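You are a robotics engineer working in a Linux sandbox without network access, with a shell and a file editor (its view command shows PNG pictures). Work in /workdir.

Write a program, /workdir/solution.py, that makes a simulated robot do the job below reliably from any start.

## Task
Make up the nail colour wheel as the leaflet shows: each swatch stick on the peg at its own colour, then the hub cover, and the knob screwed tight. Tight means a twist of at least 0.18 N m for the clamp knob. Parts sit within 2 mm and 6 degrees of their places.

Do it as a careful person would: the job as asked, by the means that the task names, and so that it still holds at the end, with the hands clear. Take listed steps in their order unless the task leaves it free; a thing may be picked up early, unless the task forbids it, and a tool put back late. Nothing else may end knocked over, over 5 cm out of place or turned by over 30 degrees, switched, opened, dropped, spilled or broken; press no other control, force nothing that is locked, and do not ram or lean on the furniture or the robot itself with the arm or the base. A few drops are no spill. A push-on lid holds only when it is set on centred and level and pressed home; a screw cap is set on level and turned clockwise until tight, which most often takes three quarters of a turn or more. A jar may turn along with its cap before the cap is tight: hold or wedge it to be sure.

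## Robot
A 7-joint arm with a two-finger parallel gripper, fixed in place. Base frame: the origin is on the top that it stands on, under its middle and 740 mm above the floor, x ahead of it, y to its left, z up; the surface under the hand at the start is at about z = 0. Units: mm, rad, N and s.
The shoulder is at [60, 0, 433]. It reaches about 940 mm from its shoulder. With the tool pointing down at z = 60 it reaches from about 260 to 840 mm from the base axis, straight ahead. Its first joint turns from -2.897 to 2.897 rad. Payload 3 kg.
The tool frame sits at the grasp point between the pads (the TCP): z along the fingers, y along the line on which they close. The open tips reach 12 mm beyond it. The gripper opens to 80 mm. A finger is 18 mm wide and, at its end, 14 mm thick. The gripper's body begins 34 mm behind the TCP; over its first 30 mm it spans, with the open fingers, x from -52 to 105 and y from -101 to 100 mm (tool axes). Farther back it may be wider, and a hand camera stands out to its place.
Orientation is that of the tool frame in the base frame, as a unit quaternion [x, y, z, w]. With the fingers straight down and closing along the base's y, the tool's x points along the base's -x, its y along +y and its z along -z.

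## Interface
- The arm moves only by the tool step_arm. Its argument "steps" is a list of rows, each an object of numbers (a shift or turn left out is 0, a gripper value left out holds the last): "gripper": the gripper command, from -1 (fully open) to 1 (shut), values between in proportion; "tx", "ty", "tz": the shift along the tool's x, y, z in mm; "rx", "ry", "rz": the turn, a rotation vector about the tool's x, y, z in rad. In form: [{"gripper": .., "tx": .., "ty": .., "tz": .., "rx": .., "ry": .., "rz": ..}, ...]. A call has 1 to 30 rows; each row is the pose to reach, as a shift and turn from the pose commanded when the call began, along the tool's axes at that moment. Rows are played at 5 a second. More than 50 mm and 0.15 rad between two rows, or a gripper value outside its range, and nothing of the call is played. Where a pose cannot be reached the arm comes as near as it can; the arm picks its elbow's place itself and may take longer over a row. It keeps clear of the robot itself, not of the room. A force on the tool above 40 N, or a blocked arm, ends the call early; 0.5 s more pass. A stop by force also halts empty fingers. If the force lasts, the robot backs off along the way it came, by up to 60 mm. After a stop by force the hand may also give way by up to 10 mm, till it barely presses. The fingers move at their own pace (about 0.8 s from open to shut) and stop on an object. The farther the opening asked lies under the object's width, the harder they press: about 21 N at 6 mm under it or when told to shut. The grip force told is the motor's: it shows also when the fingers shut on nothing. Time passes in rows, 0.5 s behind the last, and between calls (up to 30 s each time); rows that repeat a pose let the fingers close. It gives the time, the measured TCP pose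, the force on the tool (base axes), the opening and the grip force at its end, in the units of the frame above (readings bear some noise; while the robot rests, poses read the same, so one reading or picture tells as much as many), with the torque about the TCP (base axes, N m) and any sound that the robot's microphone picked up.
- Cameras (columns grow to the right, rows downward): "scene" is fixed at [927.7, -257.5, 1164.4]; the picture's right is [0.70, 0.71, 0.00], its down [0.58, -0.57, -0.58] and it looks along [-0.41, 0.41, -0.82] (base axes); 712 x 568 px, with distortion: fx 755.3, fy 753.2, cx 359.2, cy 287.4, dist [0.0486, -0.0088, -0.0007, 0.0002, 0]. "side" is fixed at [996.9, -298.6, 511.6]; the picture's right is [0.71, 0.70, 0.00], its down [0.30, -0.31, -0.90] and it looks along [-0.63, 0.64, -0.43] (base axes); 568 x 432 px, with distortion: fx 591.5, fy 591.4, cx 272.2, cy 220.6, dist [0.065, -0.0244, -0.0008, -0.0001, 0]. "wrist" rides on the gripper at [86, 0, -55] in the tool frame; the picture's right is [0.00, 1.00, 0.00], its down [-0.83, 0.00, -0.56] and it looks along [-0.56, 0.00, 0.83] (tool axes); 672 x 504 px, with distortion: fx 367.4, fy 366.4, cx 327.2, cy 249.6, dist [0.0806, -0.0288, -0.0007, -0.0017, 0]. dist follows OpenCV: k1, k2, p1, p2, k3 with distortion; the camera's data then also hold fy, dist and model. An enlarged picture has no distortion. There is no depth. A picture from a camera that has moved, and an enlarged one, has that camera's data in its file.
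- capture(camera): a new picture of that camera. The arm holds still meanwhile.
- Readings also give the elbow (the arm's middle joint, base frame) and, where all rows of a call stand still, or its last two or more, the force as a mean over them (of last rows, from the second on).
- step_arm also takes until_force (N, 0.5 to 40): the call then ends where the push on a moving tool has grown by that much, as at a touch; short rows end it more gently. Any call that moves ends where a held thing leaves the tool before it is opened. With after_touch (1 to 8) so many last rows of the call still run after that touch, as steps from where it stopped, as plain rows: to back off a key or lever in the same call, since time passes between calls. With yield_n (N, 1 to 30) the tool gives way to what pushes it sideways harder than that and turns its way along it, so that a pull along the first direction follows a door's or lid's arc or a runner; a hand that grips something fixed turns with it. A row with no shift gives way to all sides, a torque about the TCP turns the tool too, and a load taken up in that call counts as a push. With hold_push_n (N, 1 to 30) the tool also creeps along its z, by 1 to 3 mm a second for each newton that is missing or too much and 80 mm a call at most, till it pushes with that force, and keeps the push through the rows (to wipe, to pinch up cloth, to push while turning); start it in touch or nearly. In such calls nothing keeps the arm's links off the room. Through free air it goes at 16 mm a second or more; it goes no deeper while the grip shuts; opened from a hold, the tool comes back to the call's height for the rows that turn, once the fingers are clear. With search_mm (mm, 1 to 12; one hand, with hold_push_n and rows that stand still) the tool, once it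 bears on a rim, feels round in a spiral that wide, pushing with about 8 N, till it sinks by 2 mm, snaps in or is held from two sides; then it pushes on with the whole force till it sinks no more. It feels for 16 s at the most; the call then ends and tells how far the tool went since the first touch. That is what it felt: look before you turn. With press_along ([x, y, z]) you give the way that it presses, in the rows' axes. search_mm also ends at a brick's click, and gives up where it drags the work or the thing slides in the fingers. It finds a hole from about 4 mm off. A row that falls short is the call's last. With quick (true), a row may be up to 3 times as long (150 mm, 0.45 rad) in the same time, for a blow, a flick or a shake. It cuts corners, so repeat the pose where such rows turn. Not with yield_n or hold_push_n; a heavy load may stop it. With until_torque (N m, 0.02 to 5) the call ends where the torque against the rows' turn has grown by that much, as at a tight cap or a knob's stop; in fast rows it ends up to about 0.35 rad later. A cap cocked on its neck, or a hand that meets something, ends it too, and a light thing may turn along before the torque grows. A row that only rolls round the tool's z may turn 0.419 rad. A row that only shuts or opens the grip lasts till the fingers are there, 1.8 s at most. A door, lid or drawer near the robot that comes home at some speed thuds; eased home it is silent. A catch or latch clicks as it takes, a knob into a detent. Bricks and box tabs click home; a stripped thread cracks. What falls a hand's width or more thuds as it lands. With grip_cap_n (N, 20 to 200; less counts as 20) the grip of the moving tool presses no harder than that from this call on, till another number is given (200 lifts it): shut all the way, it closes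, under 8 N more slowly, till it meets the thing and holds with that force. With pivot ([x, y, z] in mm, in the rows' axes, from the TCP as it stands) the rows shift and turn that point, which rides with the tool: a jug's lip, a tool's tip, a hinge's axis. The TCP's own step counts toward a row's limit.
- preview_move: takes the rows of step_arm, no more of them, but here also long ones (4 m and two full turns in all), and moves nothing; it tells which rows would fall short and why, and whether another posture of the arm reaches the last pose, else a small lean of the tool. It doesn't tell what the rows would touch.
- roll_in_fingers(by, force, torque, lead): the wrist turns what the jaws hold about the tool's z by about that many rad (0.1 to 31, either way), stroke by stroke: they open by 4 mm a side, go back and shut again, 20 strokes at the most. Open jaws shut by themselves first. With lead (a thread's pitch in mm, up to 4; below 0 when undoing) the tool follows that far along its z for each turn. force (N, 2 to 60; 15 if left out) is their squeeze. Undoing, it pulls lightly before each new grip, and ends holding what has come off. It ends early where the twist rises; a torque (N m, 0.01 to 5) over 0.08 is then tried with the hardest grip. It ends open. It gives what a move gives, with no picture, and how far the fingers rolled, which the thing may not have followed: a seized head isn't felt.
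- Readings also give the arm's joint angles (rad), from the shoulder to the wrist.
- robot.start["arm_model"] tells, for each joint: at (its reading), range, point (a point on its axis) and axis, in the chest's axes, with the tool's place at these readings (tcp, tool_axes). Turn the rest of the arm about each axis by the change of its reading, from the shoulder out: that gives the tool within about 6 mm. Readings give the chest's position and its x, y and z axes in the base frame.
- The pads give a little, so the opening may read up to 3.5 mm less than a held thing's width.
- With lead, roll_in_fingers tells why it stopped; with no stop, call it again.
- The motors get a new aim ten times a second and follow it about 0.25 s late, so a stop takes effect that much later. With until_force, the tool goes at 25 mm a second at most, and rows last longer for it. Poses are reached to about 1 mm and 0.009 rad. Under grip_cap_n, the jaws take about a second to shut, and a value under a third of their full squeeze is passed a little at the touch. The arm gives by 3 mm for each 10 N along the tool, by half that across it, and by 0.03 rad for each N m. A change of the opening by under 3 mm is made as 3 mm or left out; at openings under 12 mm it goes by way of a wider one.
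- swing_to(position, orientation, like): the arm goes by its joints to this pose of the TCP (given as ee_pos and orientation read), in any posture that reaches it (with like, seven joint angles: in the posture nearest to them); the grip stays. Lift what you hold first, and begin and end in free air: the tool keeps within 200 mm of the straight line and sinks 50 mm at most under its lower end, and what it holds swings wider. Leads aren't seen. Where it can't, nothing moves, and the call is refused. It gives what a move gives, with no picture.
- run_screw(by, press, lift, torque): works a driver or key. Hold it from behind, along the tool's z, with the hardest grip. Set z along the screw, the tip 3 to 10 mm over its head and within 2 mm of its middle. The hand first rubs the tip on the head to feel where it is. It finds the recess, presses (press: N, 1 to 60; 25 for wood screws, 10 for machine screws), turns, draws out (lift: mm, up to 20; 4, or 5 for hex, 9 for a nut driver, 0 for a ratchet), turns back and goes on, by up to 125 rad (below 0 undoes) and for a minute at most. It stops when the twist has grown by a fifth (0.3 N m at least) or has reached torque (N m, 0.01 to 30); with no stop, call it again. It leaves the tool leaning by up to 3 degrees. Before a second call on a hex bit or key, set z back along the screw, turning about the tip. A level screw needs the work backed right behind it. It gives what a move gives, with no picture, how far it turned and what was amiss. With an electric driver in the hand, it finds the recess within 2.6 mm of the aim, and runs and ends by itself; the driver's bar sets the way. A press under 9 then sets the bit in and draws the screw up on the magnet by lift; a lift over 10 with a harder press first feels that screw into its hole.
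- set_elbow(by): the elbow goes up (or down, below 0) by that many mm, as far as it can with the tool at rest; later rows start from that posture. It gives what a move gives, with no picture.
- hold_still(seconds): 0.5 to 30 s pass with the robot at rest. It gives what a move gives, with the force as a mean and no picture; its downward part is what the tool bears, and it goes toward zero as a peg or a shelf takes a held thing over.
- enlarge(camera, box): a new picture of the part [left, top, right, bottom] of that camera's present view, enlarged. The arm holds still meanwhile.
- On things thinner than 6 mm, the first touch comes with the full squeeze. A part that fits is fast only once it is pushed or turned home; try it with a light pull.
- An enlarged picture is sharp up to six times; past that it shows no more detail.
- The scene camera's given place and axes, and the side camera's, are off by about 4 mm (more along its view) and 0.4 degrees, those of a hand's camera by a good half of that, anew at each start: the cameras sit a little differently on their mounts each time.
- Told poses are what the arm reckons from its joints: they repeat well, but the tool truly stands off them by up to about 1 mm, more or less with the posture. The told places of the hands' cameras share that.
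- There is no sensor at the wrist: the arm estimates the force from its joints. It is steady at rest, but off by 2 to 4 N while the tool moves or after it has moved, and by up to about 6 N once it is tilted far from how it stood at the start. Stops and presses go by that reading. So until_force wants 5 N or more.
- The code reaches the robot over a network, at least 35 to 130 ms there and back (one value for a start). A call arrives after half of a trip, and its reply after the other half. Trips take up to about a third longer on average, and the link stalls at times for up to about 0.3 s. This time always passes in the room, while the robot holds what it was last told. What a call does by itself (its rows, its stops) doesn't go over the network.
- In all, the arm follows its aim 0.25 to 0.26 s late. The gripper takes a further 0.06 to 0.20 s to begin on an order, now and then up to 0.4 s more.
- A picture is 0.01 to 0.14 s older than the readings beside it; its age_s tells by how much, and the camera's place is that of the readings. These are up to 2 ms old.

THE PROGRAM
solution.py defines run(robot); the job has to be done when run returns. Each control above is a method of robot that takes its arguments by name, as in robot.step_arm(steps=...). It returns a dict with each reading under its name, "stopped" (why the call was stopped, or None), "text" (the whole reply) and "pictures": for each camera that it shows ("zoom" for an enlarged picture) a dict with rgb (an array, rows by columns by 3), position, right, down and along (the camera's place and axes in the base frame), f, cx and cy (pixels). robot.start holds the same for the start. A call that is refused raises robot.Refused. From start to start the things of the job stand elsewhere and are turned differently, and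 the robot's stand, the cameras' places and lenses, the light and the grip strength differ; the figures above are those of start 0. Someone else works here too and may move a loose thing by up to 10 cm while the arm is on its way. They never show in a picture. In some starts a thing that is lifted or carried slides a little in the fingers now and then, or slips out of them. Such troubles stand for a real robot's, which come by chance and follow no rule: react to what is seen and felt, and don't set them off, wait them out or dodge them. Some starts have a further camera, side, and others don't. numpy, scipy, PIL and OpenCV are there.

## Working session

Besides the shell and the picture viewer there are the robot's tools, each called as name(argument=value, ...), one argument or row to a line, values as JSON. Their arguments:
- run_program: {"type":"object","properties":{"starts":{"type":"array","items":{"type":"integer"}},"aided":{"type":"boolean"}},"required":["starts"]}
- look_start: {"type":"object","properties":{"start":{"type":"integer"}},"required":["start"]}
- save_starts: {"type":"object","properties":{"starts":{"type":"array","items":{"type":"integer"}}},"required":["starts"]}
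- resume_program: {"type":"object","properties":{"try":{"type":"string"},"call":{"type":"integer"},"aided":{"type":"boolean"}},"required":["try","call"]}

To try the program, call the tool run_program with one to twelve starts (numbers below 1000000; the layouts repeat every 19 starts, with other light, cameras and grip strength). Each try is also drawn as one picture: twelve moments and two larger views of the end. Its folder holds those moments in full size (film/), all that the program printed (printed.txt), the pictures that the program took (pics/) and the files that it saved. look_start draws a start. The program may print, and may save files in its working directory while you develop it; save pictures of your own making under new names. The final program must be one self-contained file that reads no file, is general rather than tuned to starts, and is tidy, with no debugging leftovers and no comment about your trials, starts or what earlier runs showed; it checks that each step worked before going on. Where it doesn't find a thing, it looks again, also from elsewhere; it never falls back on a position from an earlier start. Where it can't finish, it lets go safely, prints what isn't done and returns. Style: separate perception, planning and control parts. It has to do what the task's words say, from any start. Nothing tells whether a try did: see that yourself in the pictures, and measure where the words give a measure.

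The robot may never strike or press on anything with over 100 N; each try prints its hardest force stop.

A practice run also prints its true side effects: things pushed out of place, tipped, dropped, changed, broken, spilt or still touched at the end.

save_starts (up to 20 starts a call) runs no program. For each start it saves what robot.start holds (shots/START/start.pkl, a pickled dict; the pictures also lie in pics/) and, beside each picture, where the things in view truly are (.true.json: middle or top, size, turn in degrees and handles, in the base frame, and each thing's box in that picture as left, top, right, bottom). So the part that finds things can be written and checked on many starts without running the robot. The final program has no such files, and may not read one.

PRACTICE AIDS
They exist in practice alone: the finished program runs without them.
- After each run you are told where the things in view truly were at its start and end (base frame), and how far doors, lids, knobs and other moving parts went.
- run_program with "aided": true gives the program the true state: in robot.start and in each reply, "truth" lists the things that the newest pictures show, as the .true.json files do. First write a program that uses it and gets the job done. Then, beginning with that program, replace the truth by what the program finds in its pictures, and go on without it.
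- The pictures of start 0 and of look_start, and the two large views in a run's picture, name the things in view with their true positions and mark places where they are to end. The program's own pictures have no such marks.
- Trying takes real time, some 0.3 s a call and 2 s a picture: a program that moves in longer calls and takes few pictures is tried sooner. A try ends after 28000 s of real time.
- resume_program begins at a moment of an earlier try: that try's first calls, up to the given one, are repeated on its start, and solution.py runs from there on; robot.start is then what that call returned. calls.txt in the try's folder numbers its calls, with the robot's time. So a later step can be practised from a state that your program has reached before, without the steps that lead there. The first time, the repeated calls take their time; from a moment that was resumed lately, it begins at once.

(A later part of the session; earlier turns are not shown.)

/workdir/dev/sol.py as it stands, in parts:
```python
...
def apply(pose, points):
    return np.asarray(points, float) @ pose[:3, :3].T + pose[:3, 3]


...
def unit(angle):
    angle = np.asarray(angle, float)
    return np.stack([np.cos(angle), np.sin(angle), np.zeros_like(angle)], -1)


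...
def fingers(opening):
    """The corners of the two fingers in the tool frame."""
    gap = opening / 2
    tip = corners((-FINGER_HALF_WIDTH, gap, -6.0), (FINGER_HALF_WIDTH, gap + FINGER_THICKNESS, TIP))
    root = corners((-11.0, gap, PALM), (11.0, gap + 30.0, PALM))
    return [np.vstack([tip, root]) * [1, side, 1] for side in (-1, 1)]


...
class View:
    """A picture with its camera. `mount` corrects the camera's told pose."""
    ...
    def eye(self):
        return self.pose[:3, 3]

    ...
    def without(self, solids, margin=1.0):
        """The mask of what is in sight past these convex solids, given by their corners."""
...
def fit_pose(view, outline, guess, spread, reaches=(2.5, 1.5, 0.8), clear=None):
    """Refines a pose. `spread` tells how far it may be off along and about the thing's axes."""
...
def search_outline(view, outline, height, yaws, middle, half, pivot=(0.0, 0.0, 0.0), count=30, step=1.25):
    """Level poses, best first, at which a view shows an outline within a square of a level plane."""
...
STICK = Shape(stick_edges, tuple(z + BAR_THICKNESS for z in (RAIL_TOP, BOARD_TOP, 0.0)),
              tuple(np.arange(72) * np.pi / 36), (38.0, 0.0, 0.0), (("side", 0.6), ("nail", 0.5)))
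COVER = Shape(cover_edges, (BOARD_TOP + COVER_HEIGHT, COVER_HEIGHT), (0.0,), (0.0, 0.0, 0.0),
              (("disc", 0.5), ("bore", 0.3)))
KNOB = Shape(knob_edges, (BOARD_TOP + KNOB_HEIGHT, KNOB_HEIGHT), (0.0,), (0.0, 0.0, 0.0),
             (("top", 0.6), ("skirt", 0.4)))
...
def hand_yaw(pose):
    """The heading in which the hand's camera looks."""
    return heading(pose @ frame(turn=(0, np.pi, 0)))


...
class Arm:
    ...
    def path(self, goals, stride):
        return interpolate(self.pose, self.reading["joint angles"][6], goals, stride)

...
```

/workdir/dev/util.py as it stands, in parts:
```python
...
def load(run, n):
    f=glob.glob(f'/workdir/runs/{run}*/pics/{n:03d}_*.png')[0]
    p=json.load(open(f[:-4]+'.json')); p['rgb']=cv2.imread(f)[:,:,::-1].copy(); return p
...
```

```bash
cd /workdir && cat > dev/t_find.py <<'E'
import sys; sys.path.insert(0,'/workdir/dev')
import pickle, util, numpy as np, cv2, time
from sol import *
L=pickle.load(open('/workdir/dev/layouts.pkl','rb'))
def find(view, shape, middle, half):
    out=[]
    for height in shape.heights:
        for guess in search_outline(view, shape.outline, height, shape.yaws, middle, half, shape.middle, count=14 if shape is STICK else 5):
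            fit = fit_pose(view, shape.outline, guess, (3,3,1.0,0,0,0.08*(shape is STICK)), (2.5,1.5))
            out.append((height,fit))
    return out
for s in map(int,sys.argv[1:]):
    o=pickle.load(open(f'/workdir/runs/007_start{s}/out.pkl','rb'))
    mount=o['mount'] if s not in (9,18) else np.eye(4)
    for i,(pic,H,w,_) in enumerate(o['ring']):
        v=View(pic,mount); v.clear=v.without([apply(H,f) for f in fingers(w)],0.3)
        mid=v.eye+220*unit(hand_yaw(H))
        for name,shape in (('swatch stick',STICK),('hub cover',COVER),('clamp knob',KNOB)):
            t=time.time(); r=find(v,shape,mid,280); t=time.time()-t
            T=np.array([c for n,c,y in L[s] if n==name])
            for h,f in r:
                c=apply(f.pose,shape.middle); d=np.hypot(*(T[:,:2]-c[:2]).T).min()
                if f.quality>0.45 or (d<8 and h==shape.heights[0]): print(s,i,name[:6],h,'TRUE ' if d<8 else 'false',c.round(0),round(d,1),round(f.quality,2),{k:round(x,2) for k,x in f.support.items()},round(t,1))
E
python3 dev/t_find.py 1
```

```text
1 0 swatch 35.0 TRUE  [ 205. -283.   35.] 1.5 0.87 {'end': 1.0, 'hole': 0.79, 'nail': 0.57, 'root': 1.0, 'side': 1.0} 1.6
1 0 swatch 35.0 TRUE  [ 134. -193.   35.] 2.6 0.94 {'end': 1.0, 'hole': 1.0, 'nail': 0.7, 'root': 1.0, 'side': 1.0} 1.6
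1 0 swatch 35.0 TRUE  [ 158. -223.   35.] 3.0 1.0 {'end': 1.0, 'hole': 1.0, 'nail': 1.0, 'root': 1.0, 'side': 1.0} 1.6
1 0 swatch 35.0 TRUE  [ 229. -312.   35.] 1.3 0.89 {'end': 1.0, 'hole': 1.0, 'nail': 0.43, 'root': 1.0, 'side': 1.0} 1.6
1 0 swatch 35.0 TRUE  [ 110. -164.   35.] 3.4 0.98 {'end': 1.0, 'hole': 1.0, 'nail': 0.96, 'root': 1.0, 'side': 0.94} 1.6
1 0 swatch 35.0 TRUE  [ 182. -252.   35.] 2.2 0.92 {'end': 1.0, 'hole': 1.0, 'nail': 0.61, 'root': 1.0, 'side': 1.0} 1.6
1 0 swatch 35.0 false [ 216. -224.   35.] 47.3 0.52 {'end': 0.6, 'hole': 0.71, 'nail': 0.39, 'root': 0.4, 'side': 0.47} 1.6
1 0 swatch 35.0 false [ 167. -167.   35.] 44.9 0.63 {'end': 1.0, 'hole': 1.0, 'nail': 0.78, 'root': 0.0, 'side': 0.35} 1.6
1 0 swatch 35.0 false [ 192. -196.   35.] 46.3 0.47 {'end': 0.8, 'hole': 1.0, 'nail': 0.13, 'root': 0.0, 'side': 0.41} 1.6
1 0 swatch 35.0 false [ 236. -258.   35.] 40.2 0.68 {'end': 1.0, 'hole': 1.0, 'nail': 0.61, 'root': 0.4, 'side': 0.38} 1.6
1 0 swatch 35.0 false [ 144. -136.   35.] 47.1 0.51 {'end': 0.2, 'hole': 0.79, 'nail': 0.04, 'root': 1.0, 'side': 0.5} 1.6
1 0 swatch 24.0 TRUE  [ 200. -289.   25.] 7.3 0.76 {'end': 1.0, 'hole': 0.79, 'nail': 1.0, 'root': 0.0, 'side': 1.0} 1.6
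1 0 swatch 24.0 TRUE  [ 126. -197.   25.] 6.6 0.8 {'end': 1.0, 'hole': 1.0, 'nail': 1.0, 'root': 0.0, 'side': 1.0} 1.6
1 0 swatch 24.0 TRUE  [ 224. -320.   25.] 7.7 0.79 {'end': 1.0, 'hole': 1.0, 'nail': 0.96, 'root': 0.0, 'side': 1.0} 1.6
1 0 swatch 24.0 TRUE  [ 151. -227.   25.] 6.0 0.74 {'end': 1.0, 'hole': 1.0, 'nail': 0.52, 'root': 0.2, 'side': 1.0} 1.6
1 0 swatch 24.0 TRUE  [ 101. -167.   25.] 6.7 0.67 {'end': 1.0, 'hole': 0.93, 'nail': 0.43, 'root': 0.0, 'side': 0.97} 1.6
1 0 swatch 24.0 TRUE  [ 175. -258.   25.] 6.6 0.77 {'end': 1.0, 'hole': 1.0, 'nail': 0.87, 'root': 0.0, 'side': 1.0} 1.6
1 0 swatch 24.0 false [ 159. -172.   24.] 35.7 0.59 {'end': 1.0, 'hole': 1.0, 'nail': 0.48, 'root': 0.2, 'side': 0.29} 1.6
1 0 swatch 24.0 false [ 208. -233.   24.] 35.3 0.6 {'end': 1.0, 'hole': 0.79, 'nail': 0.48, 'root': 0.4, 'side': 0.35} 1.6
1 0 swatch 24.0 false [ 182. -200.   24.] 36.3 0.51 {'end': 1.0, 'hole': 0.64, 'nail': 0.57, 'root': 0.0, 'side': 0.32} 1.6
1 0 swatch 24.0 false [ 232. -261.   24.] 35.1 0.58 {'end': 1.0, 'hole': 1.0, 'nail': 0.52, 'root': 0.0, 'side': 0.38} 1.6
1 0 swatch 24.0 false [ 313. -172.   24.] 156.0 0.53 {'end': 0.4, 'hole': 0.86, 'nail': 0.22, 'root': 0.8, 'side': 0.38} 1.6
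1 0 swatch 24.0 false [ 331. -380.   24.] 122.8 0.5 {'end': 0.0, 'hole': 0.43, 'nail': 0.7, 'root': 1.0, 'side': 0.35} 1.6
1 0 swatch 4.0 false [ 189. -302.    4.] 24.3 0.68 {'end': 1.0, 'hole': 1.0, 'nail': 0.43, 'root': 0.0, 'side': 0.94} 1.6
1 0 swatch 4.0 false [ 110. -205.    4.] 23.7 0.64 {'end': 1.0, 'hole': 1.0, 'nail': 0.48, 'root': 0.0, 'side': 0.71} 1.6
1 0 swatch 4.0 false [ 215. -335.    4.] 25.4 0.68 {'end': 1.0, 'hole': 1.0, 'nail': 0.39, 'root': 0.0, 'side': 1.0} 1.6
1 0 swatch 4.0 false [ 162. -270.    4.] 23.5 0.62 {'end': 1.0, 'hole': 1.0, 'nail': 0.3, 'root': 0.0, 'side': 0.79} 1.6
1 0 swatch 4.0 false [ 137. -237.    4.] 22.9 0.65 {'end': 1.0, 'hole': 1.0, 'nail': 0.35, 'root': 0.2, 'side': 0.71} 1.6
1 0 swatch 4.0 false [  84. -172.    4.] 24.6 0.67 {'end': 1.0, 'hole': 0.93, 'nail': 0.43, 'root': 0.2, 'side': 0.79} 1.6
1 0 swatch 4.0 false [ 166. -206.    4.] 21.5 0.64 {'end': 0.8, 'hole': 0.43, 'nail': 0.48, 'root': 1.0, 'side': 0.47} 1.6
1 0 swatch 4.0 false [ 170. -214.    4.] 17.6 0.67 {'end': 1.0, 'hole': 1.0, 'nail': 0.26, 'root': 1.0, 'side': 0.09} 1.6
1 0 swatch 4.0 false [ 225. -279.    4.] 21.3 0.63 {'end': 1.0, 'hole': 0.93, 'nail': 0.3, 'root': 0.4, 'side': 0.5} 1.6
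1 0 swatch 4.0 false [ 140. -173.    4.] 23.5 0.65 {'end': 1.0, 'hole': 0.93, 'nail': 0.35, 'root': 0.6, 'side': 0.38} 1.6
1 0 swatch 4.0 false [ 193. -239.    4.] 20.1 0.53 {'end': 1.0, 'hole': 0.64, 'nail': 0.43, 'root': 0.0, 'side': 0.59} 1.6
1 0 swatch 4.0 false [ 283. -168.    4.] 134.4 0.62 {'end': 0.6, 'hole': 0.71, 'nail': 0.61, 'root': 0.8, 'side': 0.38} 1.6
1 0 clamp  41.0 false [ 408. -459.   41.] 377.3 0.48 {'skirt': 0.62, 'top': 0.33} 0.3
1 1 swatch 35.0 TRUE  [ 135. -193.   35.] 3.5 0.94 {'end': 1.0, 'hole': 1.0, 'nail': 0.7, 'root': 1.0, 'side': 1.0} 1.6
1 1 swatch 35.0 TRUE  [ 158. -222.   35.] 4.1 1.0 {'end': 1.0, 'hole': 1.0, 'nail': 1.0, 'root': 1.0, 'side': 1.0} 1.6
1 1 swatch 35.0 TRUE  [ 206. -282.   34.] 2.4 0.86 {'end': 1.0, 'hole': 0.79, 'nail': 0.52, 'root': 1.0, 'side': 1.0} 1.6
1 1 swatch 35.0 TRUE  [ 182. -252.   35.] 3.3 0.88 {'end': 1.0, 'hole': 0.86, 'nail': 0.57, 'root': 1.0, 'side': 1.0} 1.6
1 1 swatch 35.0 TRUE  [ 230. -311.   35.] 2.8 0.83 {'end': 1.0, 'hole': 0.79, 'nail': 0.43, 'root': 1.0, 'side': 0.91} 1.6
1 1 swatch 35.0 false [ 169. -165.   35.] 47.1 0.48 {'end': 0.6, 'hole': 1.0, 'nail': 0.45, 'root': 0.0, 'side': 0.35} 1.6
1 1 swatch 35.0 false [ 245. -261.   35.] 46.4 0.6 {'end': 0.8, 'hole': 0.0, 'nail': 0.39, 'root': 1.0, 'side': 0.79} 1.6
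1 1 swatch 35.0 false [ 197. -202.   35.] 46.8 0.48 {'end': 0.0, 'hole': 0.0, 'nail': 0.52, 'root': 1.0, 'side': 0.88} 1.6
1 1 swatch 24.0 TRUE  [ 128. -197.   25.] 4.0 0.7 {'end': 1.0, 'hole': 1.0, 'nail': 0.7, 'root': 0.0, 'side': 0.79} 1.6
1 1 swatch 24.0 TRUE  [ 202. -288.   25.] 5.8 0.76 {'end': 1.0, 'hole': 0.79, 'nail': 1.0, 'root': 0.0, 'side': 1.0} 1.6
1 1 swatch 24.0 TRUE  [ 153. -227.   25.] 3.9 0.68 {'end': 1.0, 'hole': 1.0, 'nail': 0.39, 'root': 0.0, 'side': 1.0} 1.6
1 1 swatch 24.0 TRUE  [ 177. -258.   25.] 4.6 0.78 {'end': 1.0, 'hole': 0.93, 'nail': 0.96, 'root': 0.0, 'side': 1.0} 1.6
1 1 swatch 24.0 TRUE  [ 226. -319.   25.] 6.2 0.73 {'end': 1.0, 'hole': 0.71, 'nail': 0.96, 'root': 0.0, 'side': 1.0} 1.6
1 1 swatch 24.0 false [ 186. -202.   24.] 37.6 0.52 {'end': 1.0, 'hole': 0.57, 'nail': 0.26, 'root': 0.4, 'side': 0.35} 1.6
1 1 swatch 24.0 false [ 209. -230.   24.] 37.1 0.45 {'end': 0.6, 'hole': 0.86, 'nail': 0.43, 'root': 0.0, 'side': 0.38} 1.6
1 1 swatch 24.0 false [ 234. -264.   24.] 36.1 0.63 {'end': 1.0, 'hole': 0.79, 'nail': 0.57, 'root': 0.6, 'side': 0.18} 1.6
1 1 swatch 24.0 false [ 325. -173.   24.] 163.7 0.47 {'end': 0.0, 'hole': 0.64, 'nail': 0.26, 'root': 1.0, 'side': 0.44} 1.6
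1 1 swatch 24.0 false [ 162. -171.   24.] 38.8 0.55 {'end': 0.6, 'hole': 1.0, 'nail': 0.35, 'root': 0.4, 'side': 0.41} 1.6
1 1 swatch 24.0 false [ 229. -254.   24.] 38.1 0.6 {'end': 0.2, 'hole': 0.36, 'nail': 0.57, 'root': 1.0, 'side': 0.85} 1.6
1 1 swatch 24.0 false [ 180. -194.   24.] 39.2 0.51 {'end': 0.0, 'hole': 0.21, 'nail': 0.48, 'root': 1.0, 'side': 0.85} 1.6
1 1 swatch 4.0 false [ 193. -303.    4.] 22.3 0.7 {'end': 1.0, 'hole': 1.0, 'nail': 0.52, 'root': 0.0, 'side': 1.0} 1.6
1 1 swatch 4.0 false [ 167. -269.    4.] 20.4 0.55 {'end': 1.0, 'hole': 1.0, 'nail': 0.26, 'root': 0.0, 'side': 0.5} 1.6
1 1 swatch 4.0 false [ 220. -335.    4.] 23.5 0.62 {'end': 1.0, 'hole': 0.79, 'nail': 0.3, 'root': 0.0, 'side': 1.0} 1.6
1 1 swatch 4.0 false [ 141. -238.    4.] 19.6 0.53 {'end': 1.0, 'hole': 1.0, 'nail': 0.26, 'root': 0.0, 'side': 0.38} 1.6
1 1 swatch 4.0 false [ 176. -214.    4.] 22.5 0.46 {'end': 1.0, 'hole': 0.43, 'nail': 0.43, 'root': 0.0, 'side': 0.41} 1.6
1 1 swatch 4.0 false [ 202. -247.    3.] 22.7 0.47 {'end': 0.8, 'hole': 0.71, 'nail': 0.48, 'root': 0.0, 'side': 0.35} 1.6
1 1 swatch 4.0 false [ 151. -181.    4.] 23.8 0.59 {'end': 0.8, 'hole': 1.0, 'nail': 0.35, 'root': 0.4, 'side': 0.38} 1.6
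1 1 swatch 4.0 false [ 223. -273.    4.] 22.0 0.59 {'end': 1.0, 'hole': 0.79, 'nail': 0.43, 'root': 0.4, 'side': 0.35} 1.6
1 1 swatch 4.0 false [ 309. -178.    4.] 148.3 0.49 {'end': 0.4, 'hole': 0.64, 'nail': 0.39, 'root': 0.6, 'side': 0.41} 1.6
1 1 swatch 4.0 false [ 228. -280.    4.] 24.1 0.73 {'end': 1.0, 'hole': 0.93, 'nail': 0.52, 'root': 1.0, 'side': 0.21} 1.6
1 1 clamp  41.0 false [ 423. -471.   41.] 396.0 0.46 {'skirt': 0.5, 'top': 0.42} 0.3
1 2 swatch 35.0 false [ 406. -376.   35.] 188.8 0.63 {'end': 0.8, 'hole': 0.5, 'nail': 0.57, 'root': 0.8, 'side': 0.5} 1.6
1 2 swatch 35.0 false [ 497. -322.   35.] 269.6 0.56 {'end': 0.4, 'hole': 0.5, 'nail': 0.48, 'root': 1.0, 'side': 0.44} 1.6
1 2 swatch 35.0 false [ 622. -230.   35.] 285.8 0.57 {'end': 0.4, 'hole': 0.71, 'nail': 0.43, 'root': 1.0, 'side': 0.29} 1.6
1 2 swatch 35.0 false [ 481. -204.   35.] 263.2 0.47 {'end': 1.0, 'hole': 0.14, 'nail': 0.65, 'root': 0.2, 'side': 0.35} 1.6
1 2 swatch 35.0 false [ 447. -352.   35.] 222.4 0.59 {'end': 0.4, 'hole': 0.57, 'nail': 0.83, 'root': 1.0, 'side': 0.18} 1.6
1 2 swatch 24.0 false [ 410. -386.   24.] 195.9 0.48 {'end': 0.8, 'hole': 0.5, 'nail': 0.61, 'root': 0.0, 'side': 0.47} 1.6
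1 2 swatch 24.0 false [ 403. -393.   24.] 192.5 0.58 {'end': 0.4, 'hole': 0.71, 'nail': 0.48, 'root': 0.8, 'side': 0.5} 1.6
1 2 swatch 24.0 false [ 502. -333.   24.] 275.2 0.69 {'end': 0.8, 'hole': 0.5, 'nail': 0.52, 'root': 1.0, 'side': 0.62} 1.6
1 2 swatch 24.0 false [ 435. -371.   24.] 215.1 0.71 {'end': 1.0, 'hole': 0.79, 'nail': 0.48, 'root': 1.0, 'side': 0.29} 1.6
1 2 swatch 24.0 false [ 636. -234.   24.] 292.3 0.5 {'end': 0.2, 'hole': 0.86, 'nail': 0.61, 'root': 0.6, 'side': 0.24} 1.6
1 2 swatch 24.0 false [ 424. -373.   24.] 204.5 0.53 {'end': 0.8, 'hole': 0.36, 'nail': 0.22, 'root': 1.0, 'side': 0.26} 1.6
1 2 swatch 24.0 false [ 470. -227.   24.] 256.8 0.55 {'end': 1.0, 'hole': 0.29, 'nail': 0.52, 'root': 0.6, 'side': 0.35} 1.6
1 2 swatch 24.0 false [ 602. -240.   24.] 291.4 0.64 {'end': 0.6, 'hole': 0.86, 'nail': 0.52, 'root': 0.8, 'side': 0.41} 1.6
1 2 swatch 24.0 false [ 384. -438.   24.] 199.5 0.48 {'end': 0.0, 'hole': 0.79, 'nail': 0.61, 'root': 0.6, 'side': 0.38} 1.6
1 2 swatch 4.0 false [ 624. -237.    4.] 292.2 0.47 {'end': 0.0, 'hole': 0.93, 'nail': 0.43, 'root': 0.4, 'side': 0.59} 1.6
1 2 swatch 4.0 false [ 621. -253.    4.] 307.1 0.6 {'end': 0.6, 'hole': 1.0, 'nail': 0.61, 'root': 0.2, 'side': 0.59} 1.6
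1 2 swatch 4.0 false [ 502. -221.    4.] 275.1 0.58 {'end': 0.4, 'hole': 0.43, 'nail': 0.61, 'root': 1.0, 'side': 0.44} 1.6
1 2 swatch 4.0 false [ 603. -241.    4.] 292.3 0.45 {'end': 0.6, 'hole': 0.64, 'nail': 0.13, 'root': 0.4, 'side': 0.5} 1.6
1 2 swatch 4.0 false [ 632. -245.    4.] 302.7 0.67 {'end': 1.0, 'hole': 0.79, 'nail': 0.61, 'root': 0.6, 'side': 0.35} 1.6
1 2 hub co 40.8 false [ 421. -346.   41.] 544.9 0.48 {'bore': 0.79, 'boss': 0.53, 'disc': 0.13} 0.4
1 2 hub co 20.8 false [ 437. -465.   21.] 660.2 0.51 {'bore': 0.88, 'boss': 0.27, 'disc': 0.39} 0.4
1 2 clamp  41.0 false [ 428. -371.   41.] 369.0 0.67 {'skirt': 0.73, 'top': 0.6} 0.4
1 2 clamp  41.0 false [ 697. -484.   41.] 657.6 0.54 {'skirt': 0.56, 'top': 0.52} 0.4
1 2 clamp  21.0 false [ 437. -390.   21.] 381.2 0.62 {'skirt': 0.6, 'top': 0.64} 0.4
1 3 swatch 35.0 TRUE  [421. 106.  35.] 2.9 0.75 {'end': 1.0, 'hole': 0.93, 'nail': 0.83, 'root': 0.0, 'side': 1.0} 1.6
1 3 swatch 35.0 TRUE  [491.  76.  35.] 3.3 0.9 {'end': 1.0, 'hole': 0.79, 'nail': 0.83, 'root': 1.0, 'side': 0.91} 1.6
1 3 swatch 35.0 TRUE  [562.  47.  34.] 4.1 0.82 {'end': 0.4, 'hole': 1.0, 'nail': 0.96, 'root': 1.0, 'side': 0.76} 1.6
1 3 swatch 35.0 TRUE  [527.  62.  34.] 3.7 0.86 {'end': 1.0, 'hole': 0.86, 'nail': 0.78, 'root': 0.8, 'side': 0.88} 1.6
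1 3 swatch 35.0 TRUE  [456.  91.  35.] 3.0 0.91 {'end': 1.0, 'hole': 0.64, 'nail': 0.96, 'root': 1.0, 'side': 0.97} 1.6
1 3 swatch 35.0 false [510.  21.  35.] 42.9 0.45 {'end': 1.0, 'hole': 0.43, 'nail': 0.22, 'root': 0.4, 'side': 0.21} 1.6
1 3 swatch 35.0 false [438.  50.  36.] 44.2 0.53 {'end': 0.8, 'hole': 0.57, 'nail': 0.26, 'root': 0.6, 'side': 0.44} 1.6
1 3 swatch 35.0 false [550.  20.  35.] 29.5 0.48 {'end': 1.0, 'hole': 0.0, 'nail': 0.61, 'root': 0.0, 'side': 0.79} 1.6
1 3 swatch 24.0 false [424. 113.  25.] 9.5 0.62 {'end': 0.8, 'hole': 0.86, 'nail': 0.48, 'root': 0.0, 'side': 0.97} 1.6
1 3 swatch 24.0 false [497.  82.  25.] 10.5 0.64 {'end': 1.0, 'hole': 0.64, 'nail': 0.61, 'root': 0.0, 'side': 0.97} 1.6
1 3 swatch 24.0 false [570.  52.  25.] 12.3 0.75 {'end': 1.0, 'hole': 0.57, 'nail': 0.96, 'root': 0.2, 'side': 1.0} 1.6
1 3 swatch 24.0 false [461.  98.  24.] 9.5 0.65 {'end': 1.0, 'hole': 0.71, 'nail': 0.52, 'root': 0.0, 'side': 1.0} 1.6
1 3 swatch 24.0 false [533.  67.  25.] 11.4 0.68 {'end': 1.0, 'hole': 0.64, 'nail': 0.74, 'root': 0.0, 'side': 1.0} 1.6
1 3 swatch 24.0 false [560.  27.  24.] 21.4 0.7 {'end': 1.0, 'hole': 0.0, 'nail': 0.52, 'root': 1.0, 'side': 1.0} 1.6
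1 3 swatch 24.0 false [445.  42.  24.] 51.0 0.47 {'end': 0.8, 'hole': 0.07, 'nail': 0.3, 'root': 1.0, 'side': 0.18} 1.6
1 3 swatch 24.0 false [565.  37.  24.] 13.0 0.47 {'end': 0.8, 'hole': 0.21, 'nail': 0.43, 'root': 0.2, 'side': 0.71} 1.6
1 3 swatch 4.0 false [547.  76.   4.] 27.6 0.59 {'end': 1.0, 'hole': 0.79, 'nail': 0.26, 'root': 0.0, 'side': 0.88} 1.6
1 3 swatch 4.0 false [508.  93.   4.] 25.7 0.59 {'end': 1.0, 'hole': 0.86, 'nail': 0.22, 'root': 0.0, 'side': 0.88} 1.6
1 3 swatch 4.0 false [586.  60.   4.] 30.7 0.66 {'end': 1.0, 'hole': 1.0, 'nail': 0.3, 'root': 0.0, 'side': 1.0} 1.6
1 3 swatch 4.0 false [470. 111.   4.] 25.3 0.45 {'end': 1.0, 'hole': 0.21, 'nail': 0.22, 'root': 0.0, 'side': 0.82} 1.6
1 3 swatch 4.0 false [535.  35.   4.] 26.8 0.52 {'end': 1.0, 'hole': 1.0, 'nail': 0.17, 'root': 0.0, 'side': 0.44} 1.6
1 3 swatch 4.0 false [496.  51.   4.] 27.0 0.52 {'end': 0.8, 'hole': 0.86, 'nail': 0.17, 'root': 0.2, 'side': 0.56} 1.6
1 3 swatch 4.0 false [449.  72.   4.] 20.3 0.57 {'end': 0.6, 'hole': 1.0, 'nail': 0.22, 'root': 0.8, 'side': 0.24} 1.6
1 3 swatch 4.0 false [513. 102.   4.] 35.4 0.6 {'end': 1.0, 'hole': 0.0, 'nail': 0.7, 'root': 0.4, 'side': 0.91} 1.6
1 3 swatch 4.0 false [577.  38.   4.] 21.6 0.55 {'end': 1.0, 'hole': 0.0, 'nail': 0.35, 'root': 0.4, 'side': 1.0} 1.6
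1 3 clamp  41.0 false [ 780. -351.   41.] 714.8 0.59 {'skirt': 0.47, 'top': 0.72} 0.4
1 3 clamp  21.0 false [ 591. -233.   21.] 528.2 0.51 {'skirt': 0.33, 'top': 0.68} 0.4
1 4 swatch 35.0 TRUE  [420. 106.  34.] 2.3 0.79 {'end': 0.8, 'hole': 1.0, 'nail': 0.96, 'root': 0.2, 'side': 1.0} 1.7
1 4 swatch 35.0 TRUE  [385. 122.  34.] 2.1 0.9 {'end': 1.0, 'hole': 0.93, 'nail': 0.96, 'root': 0.6, 'side': 1.0} 1.7
1 4 swatch 35.0 TRUE  [491.  76.  34.] 2.8 0.87 {'end': 0.4, 'hole': 1.0, 'nail': 0.96, 'root': 1.0, 'side': 1.0} 1.7
1 4 swatch 35.0 TRUE  [561.  46.  34.] 3.3 0.83 {'end': 0.4, 'hole': 0.86, 'nail': 1.0, 'root': 1.0, 'side': 0.91} 1.7
1 4 swatch 35.0 TRUE  [456.  92.  34.] 2.6 0.84 {'end': 0.2, 'hole': 1.0, 'nail': 1.0, 'root': 1.0, 'side': 1.0} 1.7
1 4 swatch 35.0 TRUE  [526.  61.  35.] 3.0 0.88 {'end': 1.0, 'hole': 1.0, 'nail': 0.48, 'root': 1.0, 'side': 0.94} 1.7
1 4 swatch 35.0 false [472.  34.  36.] 45.5 0.61 {'end': 1.0, 'hole': 0.64, 'nail': 0.35, 'root': 0.6, 'side': 0.44} 1.7
1 4 swatch 35.0 false [549.  17.  35.] 32.0 0.54 {'end': 0.6, 'hole': 0.0, 'nail': 0.3, 'root': 1.0, 'side': 0.79} 1.7
< truncated lines 127-137 >
...ch 24.0 false [ 606. -202.   24.] 254.9 0.46 {'end': 0.0, 'hole': 0.79, 'nail': 0.35, 'root': 0.8, 'side': 0.35} 1.7
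1 4 swatch 24.0 false [557.  24.  24.] 24.4 0.46 {'end': 0.0, 'hole': 0.0, 'nail': 0.3, 'root': 1.0, 'side': 1.0} 1.7
1 4 swatch 24.0 false [ 635. -202.   24.] 261.1 0.5 {'end': 0.4, 'hole': 0.79, 'nail': 0.26, 'root': 0.8, 'side': 0.24} 1.7
1 4 swatch 4.0 false [429. 131.   4.] 27.2 0.61 {'end': 1.0, 'hole': 0.71, 'nail': 0.43, 'root': 0.0, 'side': 0.88} 1.7
1 4 swatch 4.0 false [391. 147.   4.] 27.5 0.59 {'end': 1.0, 'hole': 0.64, 'nail': 0.43, 'root': 0.0, 'side': 0.88} 1.7
1 4 swatch 4.0 false [584.  64.   4.] 30.5 0.64 {'end': 1.0, 'hole': 0.86, 'nail': 0.35, 'root': 0.0, 'side': 1.0} 1.7
1 4 swatch 4.0 false [507.  97.   4.] 27.3 0.56 {'end': 0.4, 'hole': 1.0, 'nail': 0.39, 'root': 0.0, 'side': 1.0} 1.7
1 4 swatch 4.0 false [545.  80.   4.] 28.5 0.69 {'end': 1.0, 'hole': 0.86, 'nail': 0.43, 'root': 0.2, 'side': 0.97} 1.7
1 4 swatch 4.0 false [468. 114.   4.] 26.6 0.65 {'end': 1.0, 'hole': 1.0, 'nail': 0.35, 'root': 0.0, 'side': 0.91} 1.7
1 4 swatch 4.0 false [455.  72.   4.] 19.8 0.61 {'end': 1.0, 'hole': 1.0, 'nail': 0.48, 'root': 0.2, 'side': 0.35} 1.7
1 4 swatch 4.0 false [416.  89.   4.] 17.5 0.59 {'end': 1.0, 'hole': 1.0, 'nail': 0.57, 'root': 0.0, 'side': 0.38} 1.7
1 4 swatch 4.0 false [532.  39.   4.] 24.4 0.63 {'end': 1.0, 'hole': 1.0, 'nail': 0.61, 'root': 0.2, 'side': 0.35} 1.7
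1 4 swatch 4.0 false [447.  76.   4.] 17.6 0.65 {'end': 1.0, 'hole': 1.0, 'nail': 0.65, 'root': 0.2, 'side': 0.38} 1.7
1 4 swatch 4.0 false [493.  55.   4.] 22.3 0.58 {'end': 1.0, 'hole': 0.86, 'nail': 0.57, 'root': 0.0, 'side': 0.47} 1.7
1 4 swatch 4.0 false [524.  43.   4.] 19.4 0.7 {'end': 0.4, 'hole': 1.0, 'nail': 0.7, 'root': 1.0, 'side': 0.41} 1.7
1 4 swatch 4.0 false [408.  93.   4.] 16.9 0.54 {'end': 0.8, 'hole': 0.71, 'nail': 0.7, 'root': 0.0, 'side': 0.47} 1.7
1 4 swatch 4.0 false [485.  59.   4.] 18.3 0.56 {'end': 1.0, 'hole': 1.0, 'nail': 0.39, 'root': 0.0, 'side': 0.41} 1.7
1 4 hub co 40.8 TRUE  [519. 191.  41.] 3.8 0.63 {'bore': 0.79, 'boss': 0.27, 'disc': 0.84} 0.3
1 4 hub co 20.8 false [532. 216.  21.] 29.9 0.53 {'bore': 0.88, 'boss': 0.27, 'disc': 0.44} 0.3
1 5 swatch 35.0 TRUE  [420. 106.  34.] 1.8 0.95 {'end': 0.8, 'hole': 0.93, 'nail': 1.0, 'root': 1.0, 'side': 1.0} 1.7
1 5 swatch 35.0 TRUE  [560.  46.  34.] 3.2 0.9 {'end': 1.0, 'hole': 0.86, 'nail': 0.78, 'root': 1.0, 'side': 0.85} 1.7
1 5 swatch 35.0 TRUE  [490.  76.  34.] 2.5 0.97 {'end': 1.0, 'hole': 1.0, 'nail': 0.87, 'root': 1.0, 'side': 1.0} 1.7
1 5 swatch 35.0 TRUE  [384. 121.  34.] 1.5 0.97 {'end': 1.0, 'hole': 0.86, 'nail': 1.0, 'root': 1.0, 'side': 1.0} 1.7
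1 5 swatch 35.0 TRUE  [525.  60.  35.] 2.8 0.89 {'end': 1.0, 'hole': 1.0, 'nail': 0.48, 'root': 1.0, 'side': 0.97} 1.7
1 5 swatch 35.0 TRUE  [455.  91.  35.] 2.3 1.0 {'end': 1.0, 'hole': 1.0, 'nail': 1.0, 'root': 1.0, 'side': 1.0} 1.7
1 5 swatch 35.0 false [508.  21.  35.] 43.3 0.47 {'end': 0.8, 'hole': 0.57, 'nail': 0.48, 'root': 0.2, 'side': 0.29} 1.7
1 5 swatch 35.0 false [403.  64.  35.] 44.5 0.58 {'end': 0.8, 'hole': 0.64, 'nail': 0.26, 'root': 0.8, 'side': 0.38} 1.7
1 5 swatch 35.0 false [438.  49.  35.] 45.2 0.49 {'end': 0.6, 'hole': 0.64, 'nail': 0.3, 'root': 0.4, 'side': 0.5} 1.7
1 5 swatch 35.0 false [472.  34.  35.] 45.4 0.61 {'end': 0.6, 'hole': 0.71, 'nail': 0.39, 'root': 0.8, 'side': 0.53} 1.7
1 5 swatch 35.0 false [548.  17.  35.] 32.9 0.58 {'end': 0.8, 'hole': 0.0, 'nail': 0.39, 'root': 1.0, 'side': 0.71} 1.7
1 5 swatch 35.0 false [371.  91.  35.] 32.5 0.48 {'end': 0.0, 'hole': 0.0, 'nail': 0.65, 'root': 0.8, 'side': 0.97} 1.7
1 5 swatch 24.0 false [421. 114.  25.] 8.7 0.77 {'end': 1.0, 'hole': 0.86, 'nail': 1.0, 'root': 0.0, 'side': 1.0} 1.7
1 5 swatch 24.0 false [567.  53.  24.] 10.4 0.83 {'end': 1.0, 'hole': 0.14, 'nail': 1.0, 'root': 1.0, 'side': 1.0} 1.7
1 5 swatch 24.0 false [494.  83.  25.] 8.2 0.77 {'end': 1.0, 'hole': 1.0, 'nail': 0.83, 'root': 0.0, 'side': 1.0} 1.7
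1 5 swatch 24.0 false [385. 129.  25.] 8.7 0.76 {'end': 1.0, 'hole': 0.79, 'nail': 1.0, 'root': 0.0, 'side': 1.0} 1.7
1 5 swatch 24.0 false [530.  67.  24.] 9.0 0.75 {'end': 1.0, 'hole': 0.93, 'nail': 0.83, 'root': 0.0, 'side': 1.0} 1.7
1 5 swatch 24.0 TRUE  [458.  98.  25.] 7.9 0.74 {'end': 1.0, 'hole': 0.93, 'nail': 0.78, 'root': 0.0, 'side': 1.0} 1.7
1 5 swatch 24.0 false [406.  73.  24.] 34.9 0.55 {'end': 0.8, 'hole': 0.71, 'nail': 0.35, 'root': 0.4, 'side': 0.47} 1.7
1 5 swatch 24.0 false [514.  27.  24.] 36.6 0.58 {'end': 1.0, 'hole': 0.57, 'nail': 0.22, 'root': 0.6, 'side': 0.5} 1.7
1 5 swatch 24.0 false [443.  58.  23.] 35.1 0.56 {'end': 0.6, 'hole': 0.64, 'nail': 0.39, 'root': 0.8, 'side': 0.38} 1.7
1 5 swatch 24.0 false [557.  27.  24.] 21.1 0.49 {'end': 1.0, 'hole': 0.0, 'nail': 0.3, 'root': 0.2, 'side': 0.94} 1.7
1 5 swatch 4.0 false [425. 130.   4.] 25.1 0.65 {'end': 1.0, 'hole': 1.0, 'nail': 0.35, 'root': 0.0, 'side': 0.88} 1.7
1 5 swatch 4.0 false [540.  81.   4.] 25.4 0.68 {'end': 1.0, 'hole': 1.0, 'nail': 0.48, 'root': 0.0, 'side': 0.94} 1.7
1 5 swatch 4.0 false [579.  66.   4.] 27.9 0.48 {'end': 1.0, 'hole': 0.21, 'nail': 0.3, 'root': 0.0, 'side': 0.88} 1.7
1 5 swatch 4.0 false [386. 146.   4.] 25.6 0.64 {'end': 1.0, 'hole': 0.86, 'nail': 0.35, 'root': 0.0, 'side': 0.97} 1.7
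1 5 swatch 4.0 false [502.  97.   4.] 24.2 0.64 {'end': 1.0, 'hole': 1.0, 'nail': 0.35, 'root': 0.0, 'side': 0.85} 1.7
1 5 swatch 4.0 false [463. 113.   4.] 23.8 0.63 {'end': 1.0, 'hole': 1.0, 'nail': 0.3, 'root': 0.0, 'side': 0.85} 1.7
1 5 swatch 4.0 false [527.  39.   4.] 23.0 0.51 {'end': 0.8, 'hole': 0.71, 'nail': 0.39, 'root': 0.2, 'side': 0.44} 1.7
1 5 swatch 4.0 false [489.  55.   4.] 21.5 0.47 {'end': 0.6, 'hole': 0.43, 'nail': 0.3, 'root': 0.4, 'side': 0.62} 1.7
1 5 swatch 4.0 false [442.  76.   4.] 19.4 0.62 {'end': 1.0, 'hole': 1.0, 'nail': 0.48, 'root': 0.2, 'side': 0.44} 1.7
1 5 swatch 4.0 false [480.  60.   3.] 18.8 0.59 {'end': 0.6, 'hole': 0.57, 'nail': 0.7, 'root': 0.6, 'side': 0.47} 1.7
1 5 swatch 4.0 false [450.  72.   4.] 20.1 0.49 {'end': 0.8, 'hole': 0.64, 'nail': 0.48, 'root': 0.0, 'side': 0.53} 1.7
1 5 swatch 4.0 false [403.  92.   4.] 20.1 0.54 {'end': 1.0, 'hole': 0.79, 'nail': 0.39, 'root': 0.0, 'side': 0.53} 1.7
1 5 swatch 4.0 false [411.  89.   4.] 18.5 0.52 {'end': 0.8, 'hole': 1.0, 'nail': 0.39, 'root': 0.0, 'side': 0.41} 1.7
1 5 swatch 4.0 false [519.  42.   4.] 20.0 0.59 {'end': 0.8, 'hole': 0.57, 'nail': 0.43, 'root': 0.6, 'side': 0.53} 1.7
1 5 hub co 40.8 TRUE  [518. 189.  41.] 3.4 0.5 {'bore': 0.67, 'boss': 0.0, 'disc': 0.84} 0.4
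1 5 hub co 20.8 false [528. 213.  21.] 25.5 0.51 {'bore': 0.5, 'boss': 0.8, 'disc': 0.24} 0.4
1 6 swatch 35.0 TRUE  [ 156. -223.   36.] 2.1 0.92 {'end': 1.0, 'hole': 0.93, 'nail': 1.0, 'root': 0.8, 'side': 0.85} 1.7
1 6 swatch 35.0 TRUE  [420. 105.  34.] 1.9 0.82 {'end': 1.0, 'hole': 0.86, 'nail': 0.91, 'root': 0.4, 'side': 0.94} 1.7
1 6 swatch 35.0 TRUE  [384. 120.  34.] 1.8 0.86 {'end': 1.0, 'hole': 0.86, 'nail': 0.91, 'root': 0.6, 'side': 0.94} 1.7
1 6 swatch 35.0 TRUE  [ 132. -193.   35.] 1.8 0.81 {'end': 1.0, 'hole': 0.86, 'nail': 0.96, 'root': 0.4, 'side': 0.82} 1.7
1 6 swatch 35.0 TRUE  [ 108. -164.   36.] 2.2 0.95 {'end': 1.0, 'hole': 0.86, 'nail': 1.0, 'root': 1.0, 'side': 0.91} 1.7
1 6 swatch 35.0 TRUE  [455.  90.  35.] 2.9 0.95 {'end': 1.0, 'hole': 0.93, 'nail': 0.84, 'root': 1.0, 'side': 1.0} 1.7
1 6 swatch 35.0 TRUE  [ 180. -253.   36.] 1.5 0.95 {'end': 1.0, 'hole': 1.0, 'nail': 0.83, 'root': 1.0, 'side': 0.94} 1.7
1 6 swatch 35.0 false [ 188. -198.   34.] 41.8 0.47 {'end': 1.0, 'hole': 0.14, 'nail': 0.39, 'root': 0.2, 'side': 0.62} 1.7
1 6 swatch 35.0 false [ 165. -167.   35.] 43.1 0.59 {'end': 1.0, 'hole': 0.64, 'nail': 0.3, 'root': 0.6, 'side': 0.41} 1.7
1 6 swatch 24.0 TRUE  [420. 112.  25.] 6.6 0.59 {'end': 0.6, 'hole': 0.71, 'nail': 0.65, 'root': 0.0, 'side': 1.0} 1.7
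1 6 swatch 24.0 TRUE  [384. 127.  25.] 6.6 0.72 {'end': 1.0, 'hole': 0.93, 'nail': 0.7, 'root': 0.0, 'side': 1.0} 1.7
1 6 swatch 24.0 false [ 124. -194.   25.] 8.0 0.64 {'end': 1.0, 'hole': 0.93, 'nail': 0.43, 'root': 0.0, 'side': 0.82} 1.7
1 6 swatch 24.0 TRUE  [ 149. -225.   25.] 7.4 0.65 {'end': 1.0, 'hole': 0.79, 'nail': 0.3, 'root': 0.2, 'side': 0.97} 1.7
1 6 swatch 24.0 false [  99. -163.   24.] 9.2 0.64 {'end': 1.0, 'hole': 0.93, 'nail': 0.35, 'root': 0.0, 'side': 0.91} 1.7
1 6 swatch 24.0 TRUE  [456.  97.  25.] 5.9 0.58 {'end': 0.6, 'hole': 0.86, 'nail': 0.52, 'root': 0.0, 'side': 0.94} 1.7
1 6 swatch 24.0 TRUE  [ 173. -255.   24.] 6.9 0.75 {'end': 1.0, 'hole': 0.93, 'nail': 0.88, 'root': 0.0, 'side': 0.97} 1.7
1 6 swatch 24.0 false [ 179. -199.   24.] 34.9 0.48 {'end': 1.0, 'hole': 0.29, 'nail': 0.57, 'root': 0.4, 'side': 0.15} 1.7
1 6 swatch 24.0 false [ 161. -175.   24.] 35.1 0.59 {'end': 0.4, 'hole': 0.43, 'nail': 0.43, 'root': 1.0, 'side': 0.68} 1.7
1 6 swatch 24.0 false [ 186. -205.   24.] 35.5 0.59 {'end': 0.4, 'hole': 0.43, 'nail': 0.43, 'root': 1.0, 'side': 0.71} 1.7
1 6 swatch 4.0 false [422. 128.   4.] 22.8 0.46 {'end': 1.0, 'hole': 0.21, 'nail': 0.26, 'root': 0.0, 'side': 0.82} 1.7
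1 6 swatch 4.0 false [382. 143.   4.] 22.3 0.67 {'end': 1.0, 'hole': 0.93, 'nail': 0.17, 'root': 0.4, 'side': 0.82} 1.7
1 6 swatch 4.0 false [458. 111.   4.] 19.9 0.46 {'end': 0.4, 'hole': 1.0, 'nail': 0.26, 'root': 0.0, 'side': 0.65} 1.7
1 6 swatch 4.0 false [ 134. -227.    4.] 21.6 0.57 {'end': 1.0, 'hole': 0.86, 'nail': 0.17, 'root': 0.0, 'side': 0.79} 1.7
1 6 swatch 4.0 false [ 108. -195.    4.] 24.0 0.58 {'end': 1.0, 'hole': 0.86, 'nail': 0.22, 'root': 0.0, 'side': 0.82} 1.7
1 6 swatch 4.0 false [  82. -163.    4.] 25.8 0.58 {'end': 1.0, 'hole': 0.93, 'nail': 0.35, 'root': 0.0, 'side': 0.62} 1.7
1 6 swatch 4.0 false [439.  74.   4.] 23.3 0.59 {'end': 1.0, 'hole': 1.0, 'nail': 0.43, 'root': 0.2, 'side': 0.32} 1.7
1 6 swatch 4.0 false [400.  89.   4.] 24.6 0.54 {'end': 1.0, 'hole': 0.64, 'nail': 0.43, 'root': 0.2, 'side': 0.44} 1.7
1 6 swatch 4.0 false [ 138. -165.    4.] 30.5 0.61 {'end': 1.0, 'hole': 0.64, 'nail': 0.13, 'root': 0.8, 'side': 0.5} 1.7
1 6 swatch 4.0 false [408.  87.   4.] 21.6 0.5 {'end': 0.2, 'hole': 1.0, 'nail': 0.39, 'root': 0.6, 'side': 0.29} 1.7
1 6 swatch 4.0 false [ 165. -197.    4.] 29.8 0.48 {'end': 0.8, 'hole': 0.86, 'nail': 0.3, 'root': 0.2, 'side': 0.24} 1.7
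1 6 swatch 4.0 false [  73. -168.    4.] 35.0 0.45 {'end': 1.0, 'hole': 0.07, 'nail': 0.7, 'root': 0.0, 'side': 0.5} 1.7
1 7 swatch 35.0 TRUE  [ 229. -312.   36.] 1.7 0.96 {'end': 1.0, 'hole': 0.86, 'nail': 0.96, 'root': 1.0, 'side': 1.0} 1.7
1 7 swatch 35.0 TRUE  [ 205. -282.   35.] 1.1 0.91 {'end': 1.0, 'hole': 1.0, 'nail': 0.74, 'root': 0.8, 'side': 1.0} 1.7
1 7 swatch 35.0 TRUE  [ 157. -223.   36.] 2.6 0.96 {'end': 1.0, 'hole': 1.0, 'nail': 1.0, 'root': 0.8, 'side': 1.0} 1.7
1 7 swatch 35.0 TRUE  [ 133. -193.   35.] 2.1 0.77 {'end': 1.0, 'hole': 0.86, 'nail': 1.0, 'root': 0.0, 'side': 1.0} 1.7
1 7 swatch 35.0 TRUE  [ 181. -253.   35.] 1.8 0.89 {'end': 1.0, 'hole': 1.0, 'nail': 0.65, 'root': 0.8, 'side': 1.0} 1.7
1 7 swatch 35.0 TRUE  [ 110. -164.   35.] 3.0 0.98 {'end': 1.0, 'hole': 1.0, 'nail': 1.0, 'root': 1.0, 'side': 0.91} 1.7
1 7 swatch 35.0 false [ 166. -166.   35.] 44.9 0.55 {'end': 1.0, 'hole': 0.71, 'nail': 0.74, 'root': 0.0, 'side': 0.29} 1.7
1 7 swatch 35.0 false [ 248. -268.   36.] 46.5 0.65 {'end': 1.0, 'hole': 0.29, 'nail': 0.35, 'root': 0.8, 'side': 0.82} 1.7
1 7 swatch 35.0 false [ 213. -227.   35.] 43.2 0.46 {'end': 0.8, 'hole': 0.21, 'nail': 0.39, 'root': 0.4, 'side': 0.5} 1.7
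1 7 swatch 35.0 false [ 235. -258.   35.] 40.2 0.58 {'end': 1.0, 'hole': 1.0, 'nail': 0.39, 'root': 0.2, 'side': 0.29} 1.7
1 7 swatch 24.0 TRUE  [ 198. -287.   25.] 7.2 0.66 {'end': 1.0, 'hole': 1.0, 'nail': 0.74, 'root': 0.0, 'side': 0.56} 1.7
1 7 swatch 24.0 TRUE  [ 223. -318.   25.] 7.0 0.66 {'end': 1.0, 'hole': 0.93, 'nail': 0.39, 'root': 0.0, 'side': 1.0} 1.7
1 7 swatch 24.0 TRUE  [ 125. -195.   25.] 7.4 0.73 {'end': 1.0, 'hole': 0.93, 'nail': 0.74, 'root': 0.0, 'side': 1.0} 1.7
1 7 swatch 24.0 TRUE  [ 149. -226.   25.] 7.0 0.68 {'end': 1.0, 'hole': 1.0, 'nail': 0.39, 'root': 0.0, 'side': 1.0} 1.7
1 7 swatch 24.0 TRUE  [ 174. -257.   25.] 6.6 0.78 {'end': 1.0, 'hole': 1.0, 'nail': 0.91, 'root': 0.0, 'side': 1.0} 1.7
1 7 swatch 24.0 false [ 100. -165.   25.] 8.4 0.86 {'end': 1.0, 'hole': 1.0, 'nail': 0.48, 'root': 0.8, 'side': 1.0} 1.7
1 7 swatch 24.0 false [ 157. -169.   24.] 36.1 0.5 {'end': 1.0, 'hole': 0.57, 'nail': 0.52, 'root': 0.0, 'side': 0.41} 1.7
1 7 swatch 24.0 false [ 231. -263.   24.] 33.8 0.57 {'end': 0.8, 'hole': 1.0, 'nail': 0.57, 'root': 0.2, 'side': 0.29} 1.7
1 7 swatch 24.0 false [ 180. -199.   24.] 35.9 0.48 {'end': 0.8, 'hole': 0.57, 'nail': 0.57, 'root': 0.0, 'side': 0.44} 1.7
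1 7 swatch 24.0 false [ 290. -164.   24.] 142.4 0.49 {'end': 0.6, 'hole': 0.64, 'nail': 0.43, 'root': 0.4, 'side': 0.38} 1.7
1 7 swatch 24.0 false [ 201. -224.   24.] 36.9 0.45 {'end': 0.0, 'hole': 0.21, 'nail': 0.39, 'root': 1.0, 'side': 0.65} 1.7
1 7 swatch 24.0 false [ 151. -161.   24.] 38.7 0.47 {'end': 0.4, 'hole': 0.14, 'nail': 0.43, 'root': 1.0, 'side': 0.35} 1.7
1 7 swatch 4.0 false [ 186. -297.    4.] 22.9 0.61 {'end': 1.0, 'hole': 0.93, 'nail': 0.43, 'root': 0.2, 'side': 0.5} 1.7
1 7 swatch 4.0 false [ 213. -331.    4.] 23.4 0.63 {'end': 0.8, 'hole': 1.0, 'nail': 0.35, 'root': 0.4, 'side': 0.59} 1.7
1 7 swatch 4.0 false [ 108. -200.    4.] 24.6 0.59 {'end': 1.0, 'hole': 0.86, 'nail': 0.3, 'root': 0.0, 'side': 0.76} 1.7
1 7 swatch 4.0 false [ 160. -265.    4.] 22.6 0.55 {'end': 1.0, 'hole': 1.0, 'nail': 0.17, 'root': 0.0, 'side': 0.56} 1.7
1 7 swatch 4.0 false [ 134. -233.    4.] 23.3 0.62 {'end': 1.0, 'hole': 1.0, 'nail': 0.35, 'root': 0.0, 'side': 0.76} 1.7
1 7 swatch 4.0 false [  81. -168.    4.] 26.6 0.63 {'end': 1.0, 'hole': 1.0, 'nail': 0.3, 'root': 0.0, 'side': 0.85} 1.7
1 7 swatch 4.0 false [ 221. -274.    4.] 19.7 0.5 {'end': 0.8, 'hole': 0.57, 'nail': 0.57, 'root': 0.2, 'side': 0.38} 1.7
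1 7 swatch 4.0 false [ 164. -202.    4.] 24.8 0.67 {'end': 0.8, 'hole': 0.79, 'nail': 0.17, 'root': 1.0, 'side': 0.59} 1.7
1 7 swatch 4.0 false [ 190. -235.    4.] 21.7 0.55 {'end': 0.8, 'hole': 0.43, 'nail': 0.48, 'root': 0.6, 'side': 0.44} 1.7
1 7 swatch 4.0 false [ 138. -168.    4.] 27.2 0.72 {'end': 1.0, 'hole': 0.64, 'nail': 0.48, 'root': 1.0, 'side': 0.47} 1.7
1 7 swatch 4.0 false [ 125. -239.    4.] 34.3 0.46 {'end': 1.0, 'hole': 0.0, 'nail': 0.78, 'root': 0.0, 'side': 0.53} 1.7
1 7 swatch 4.0 false [ 142. -176.    4.] 21.9 0.66 {'end': 1.0, 'hole': 0.43, 'nail': 0.39, 'root': 1.0, 'side': 0.47} 1.7
1 7 swatch 4.0 false [ 169. -209.    4.] 20.9 0.51 {'end': 1.0, 'hole': 0.29, 'nail': 0.43, 'root': 0.4, 'side': 0.41} 1.7
1 7 swatch 4.0 false [ 196. -242.    4.] 19.8 0.46 {'end': 0.4, 'hole': 0.21, 'nail': 0.43, 'root': 0.8, 'side': 0.44} 1.7
1 7 hub co 40.8 false [-55. -69.  41.] 627.0 0.5 {'bore': 1.0, 'boss': 0.4, 'disc': 0.11} 0.4
```

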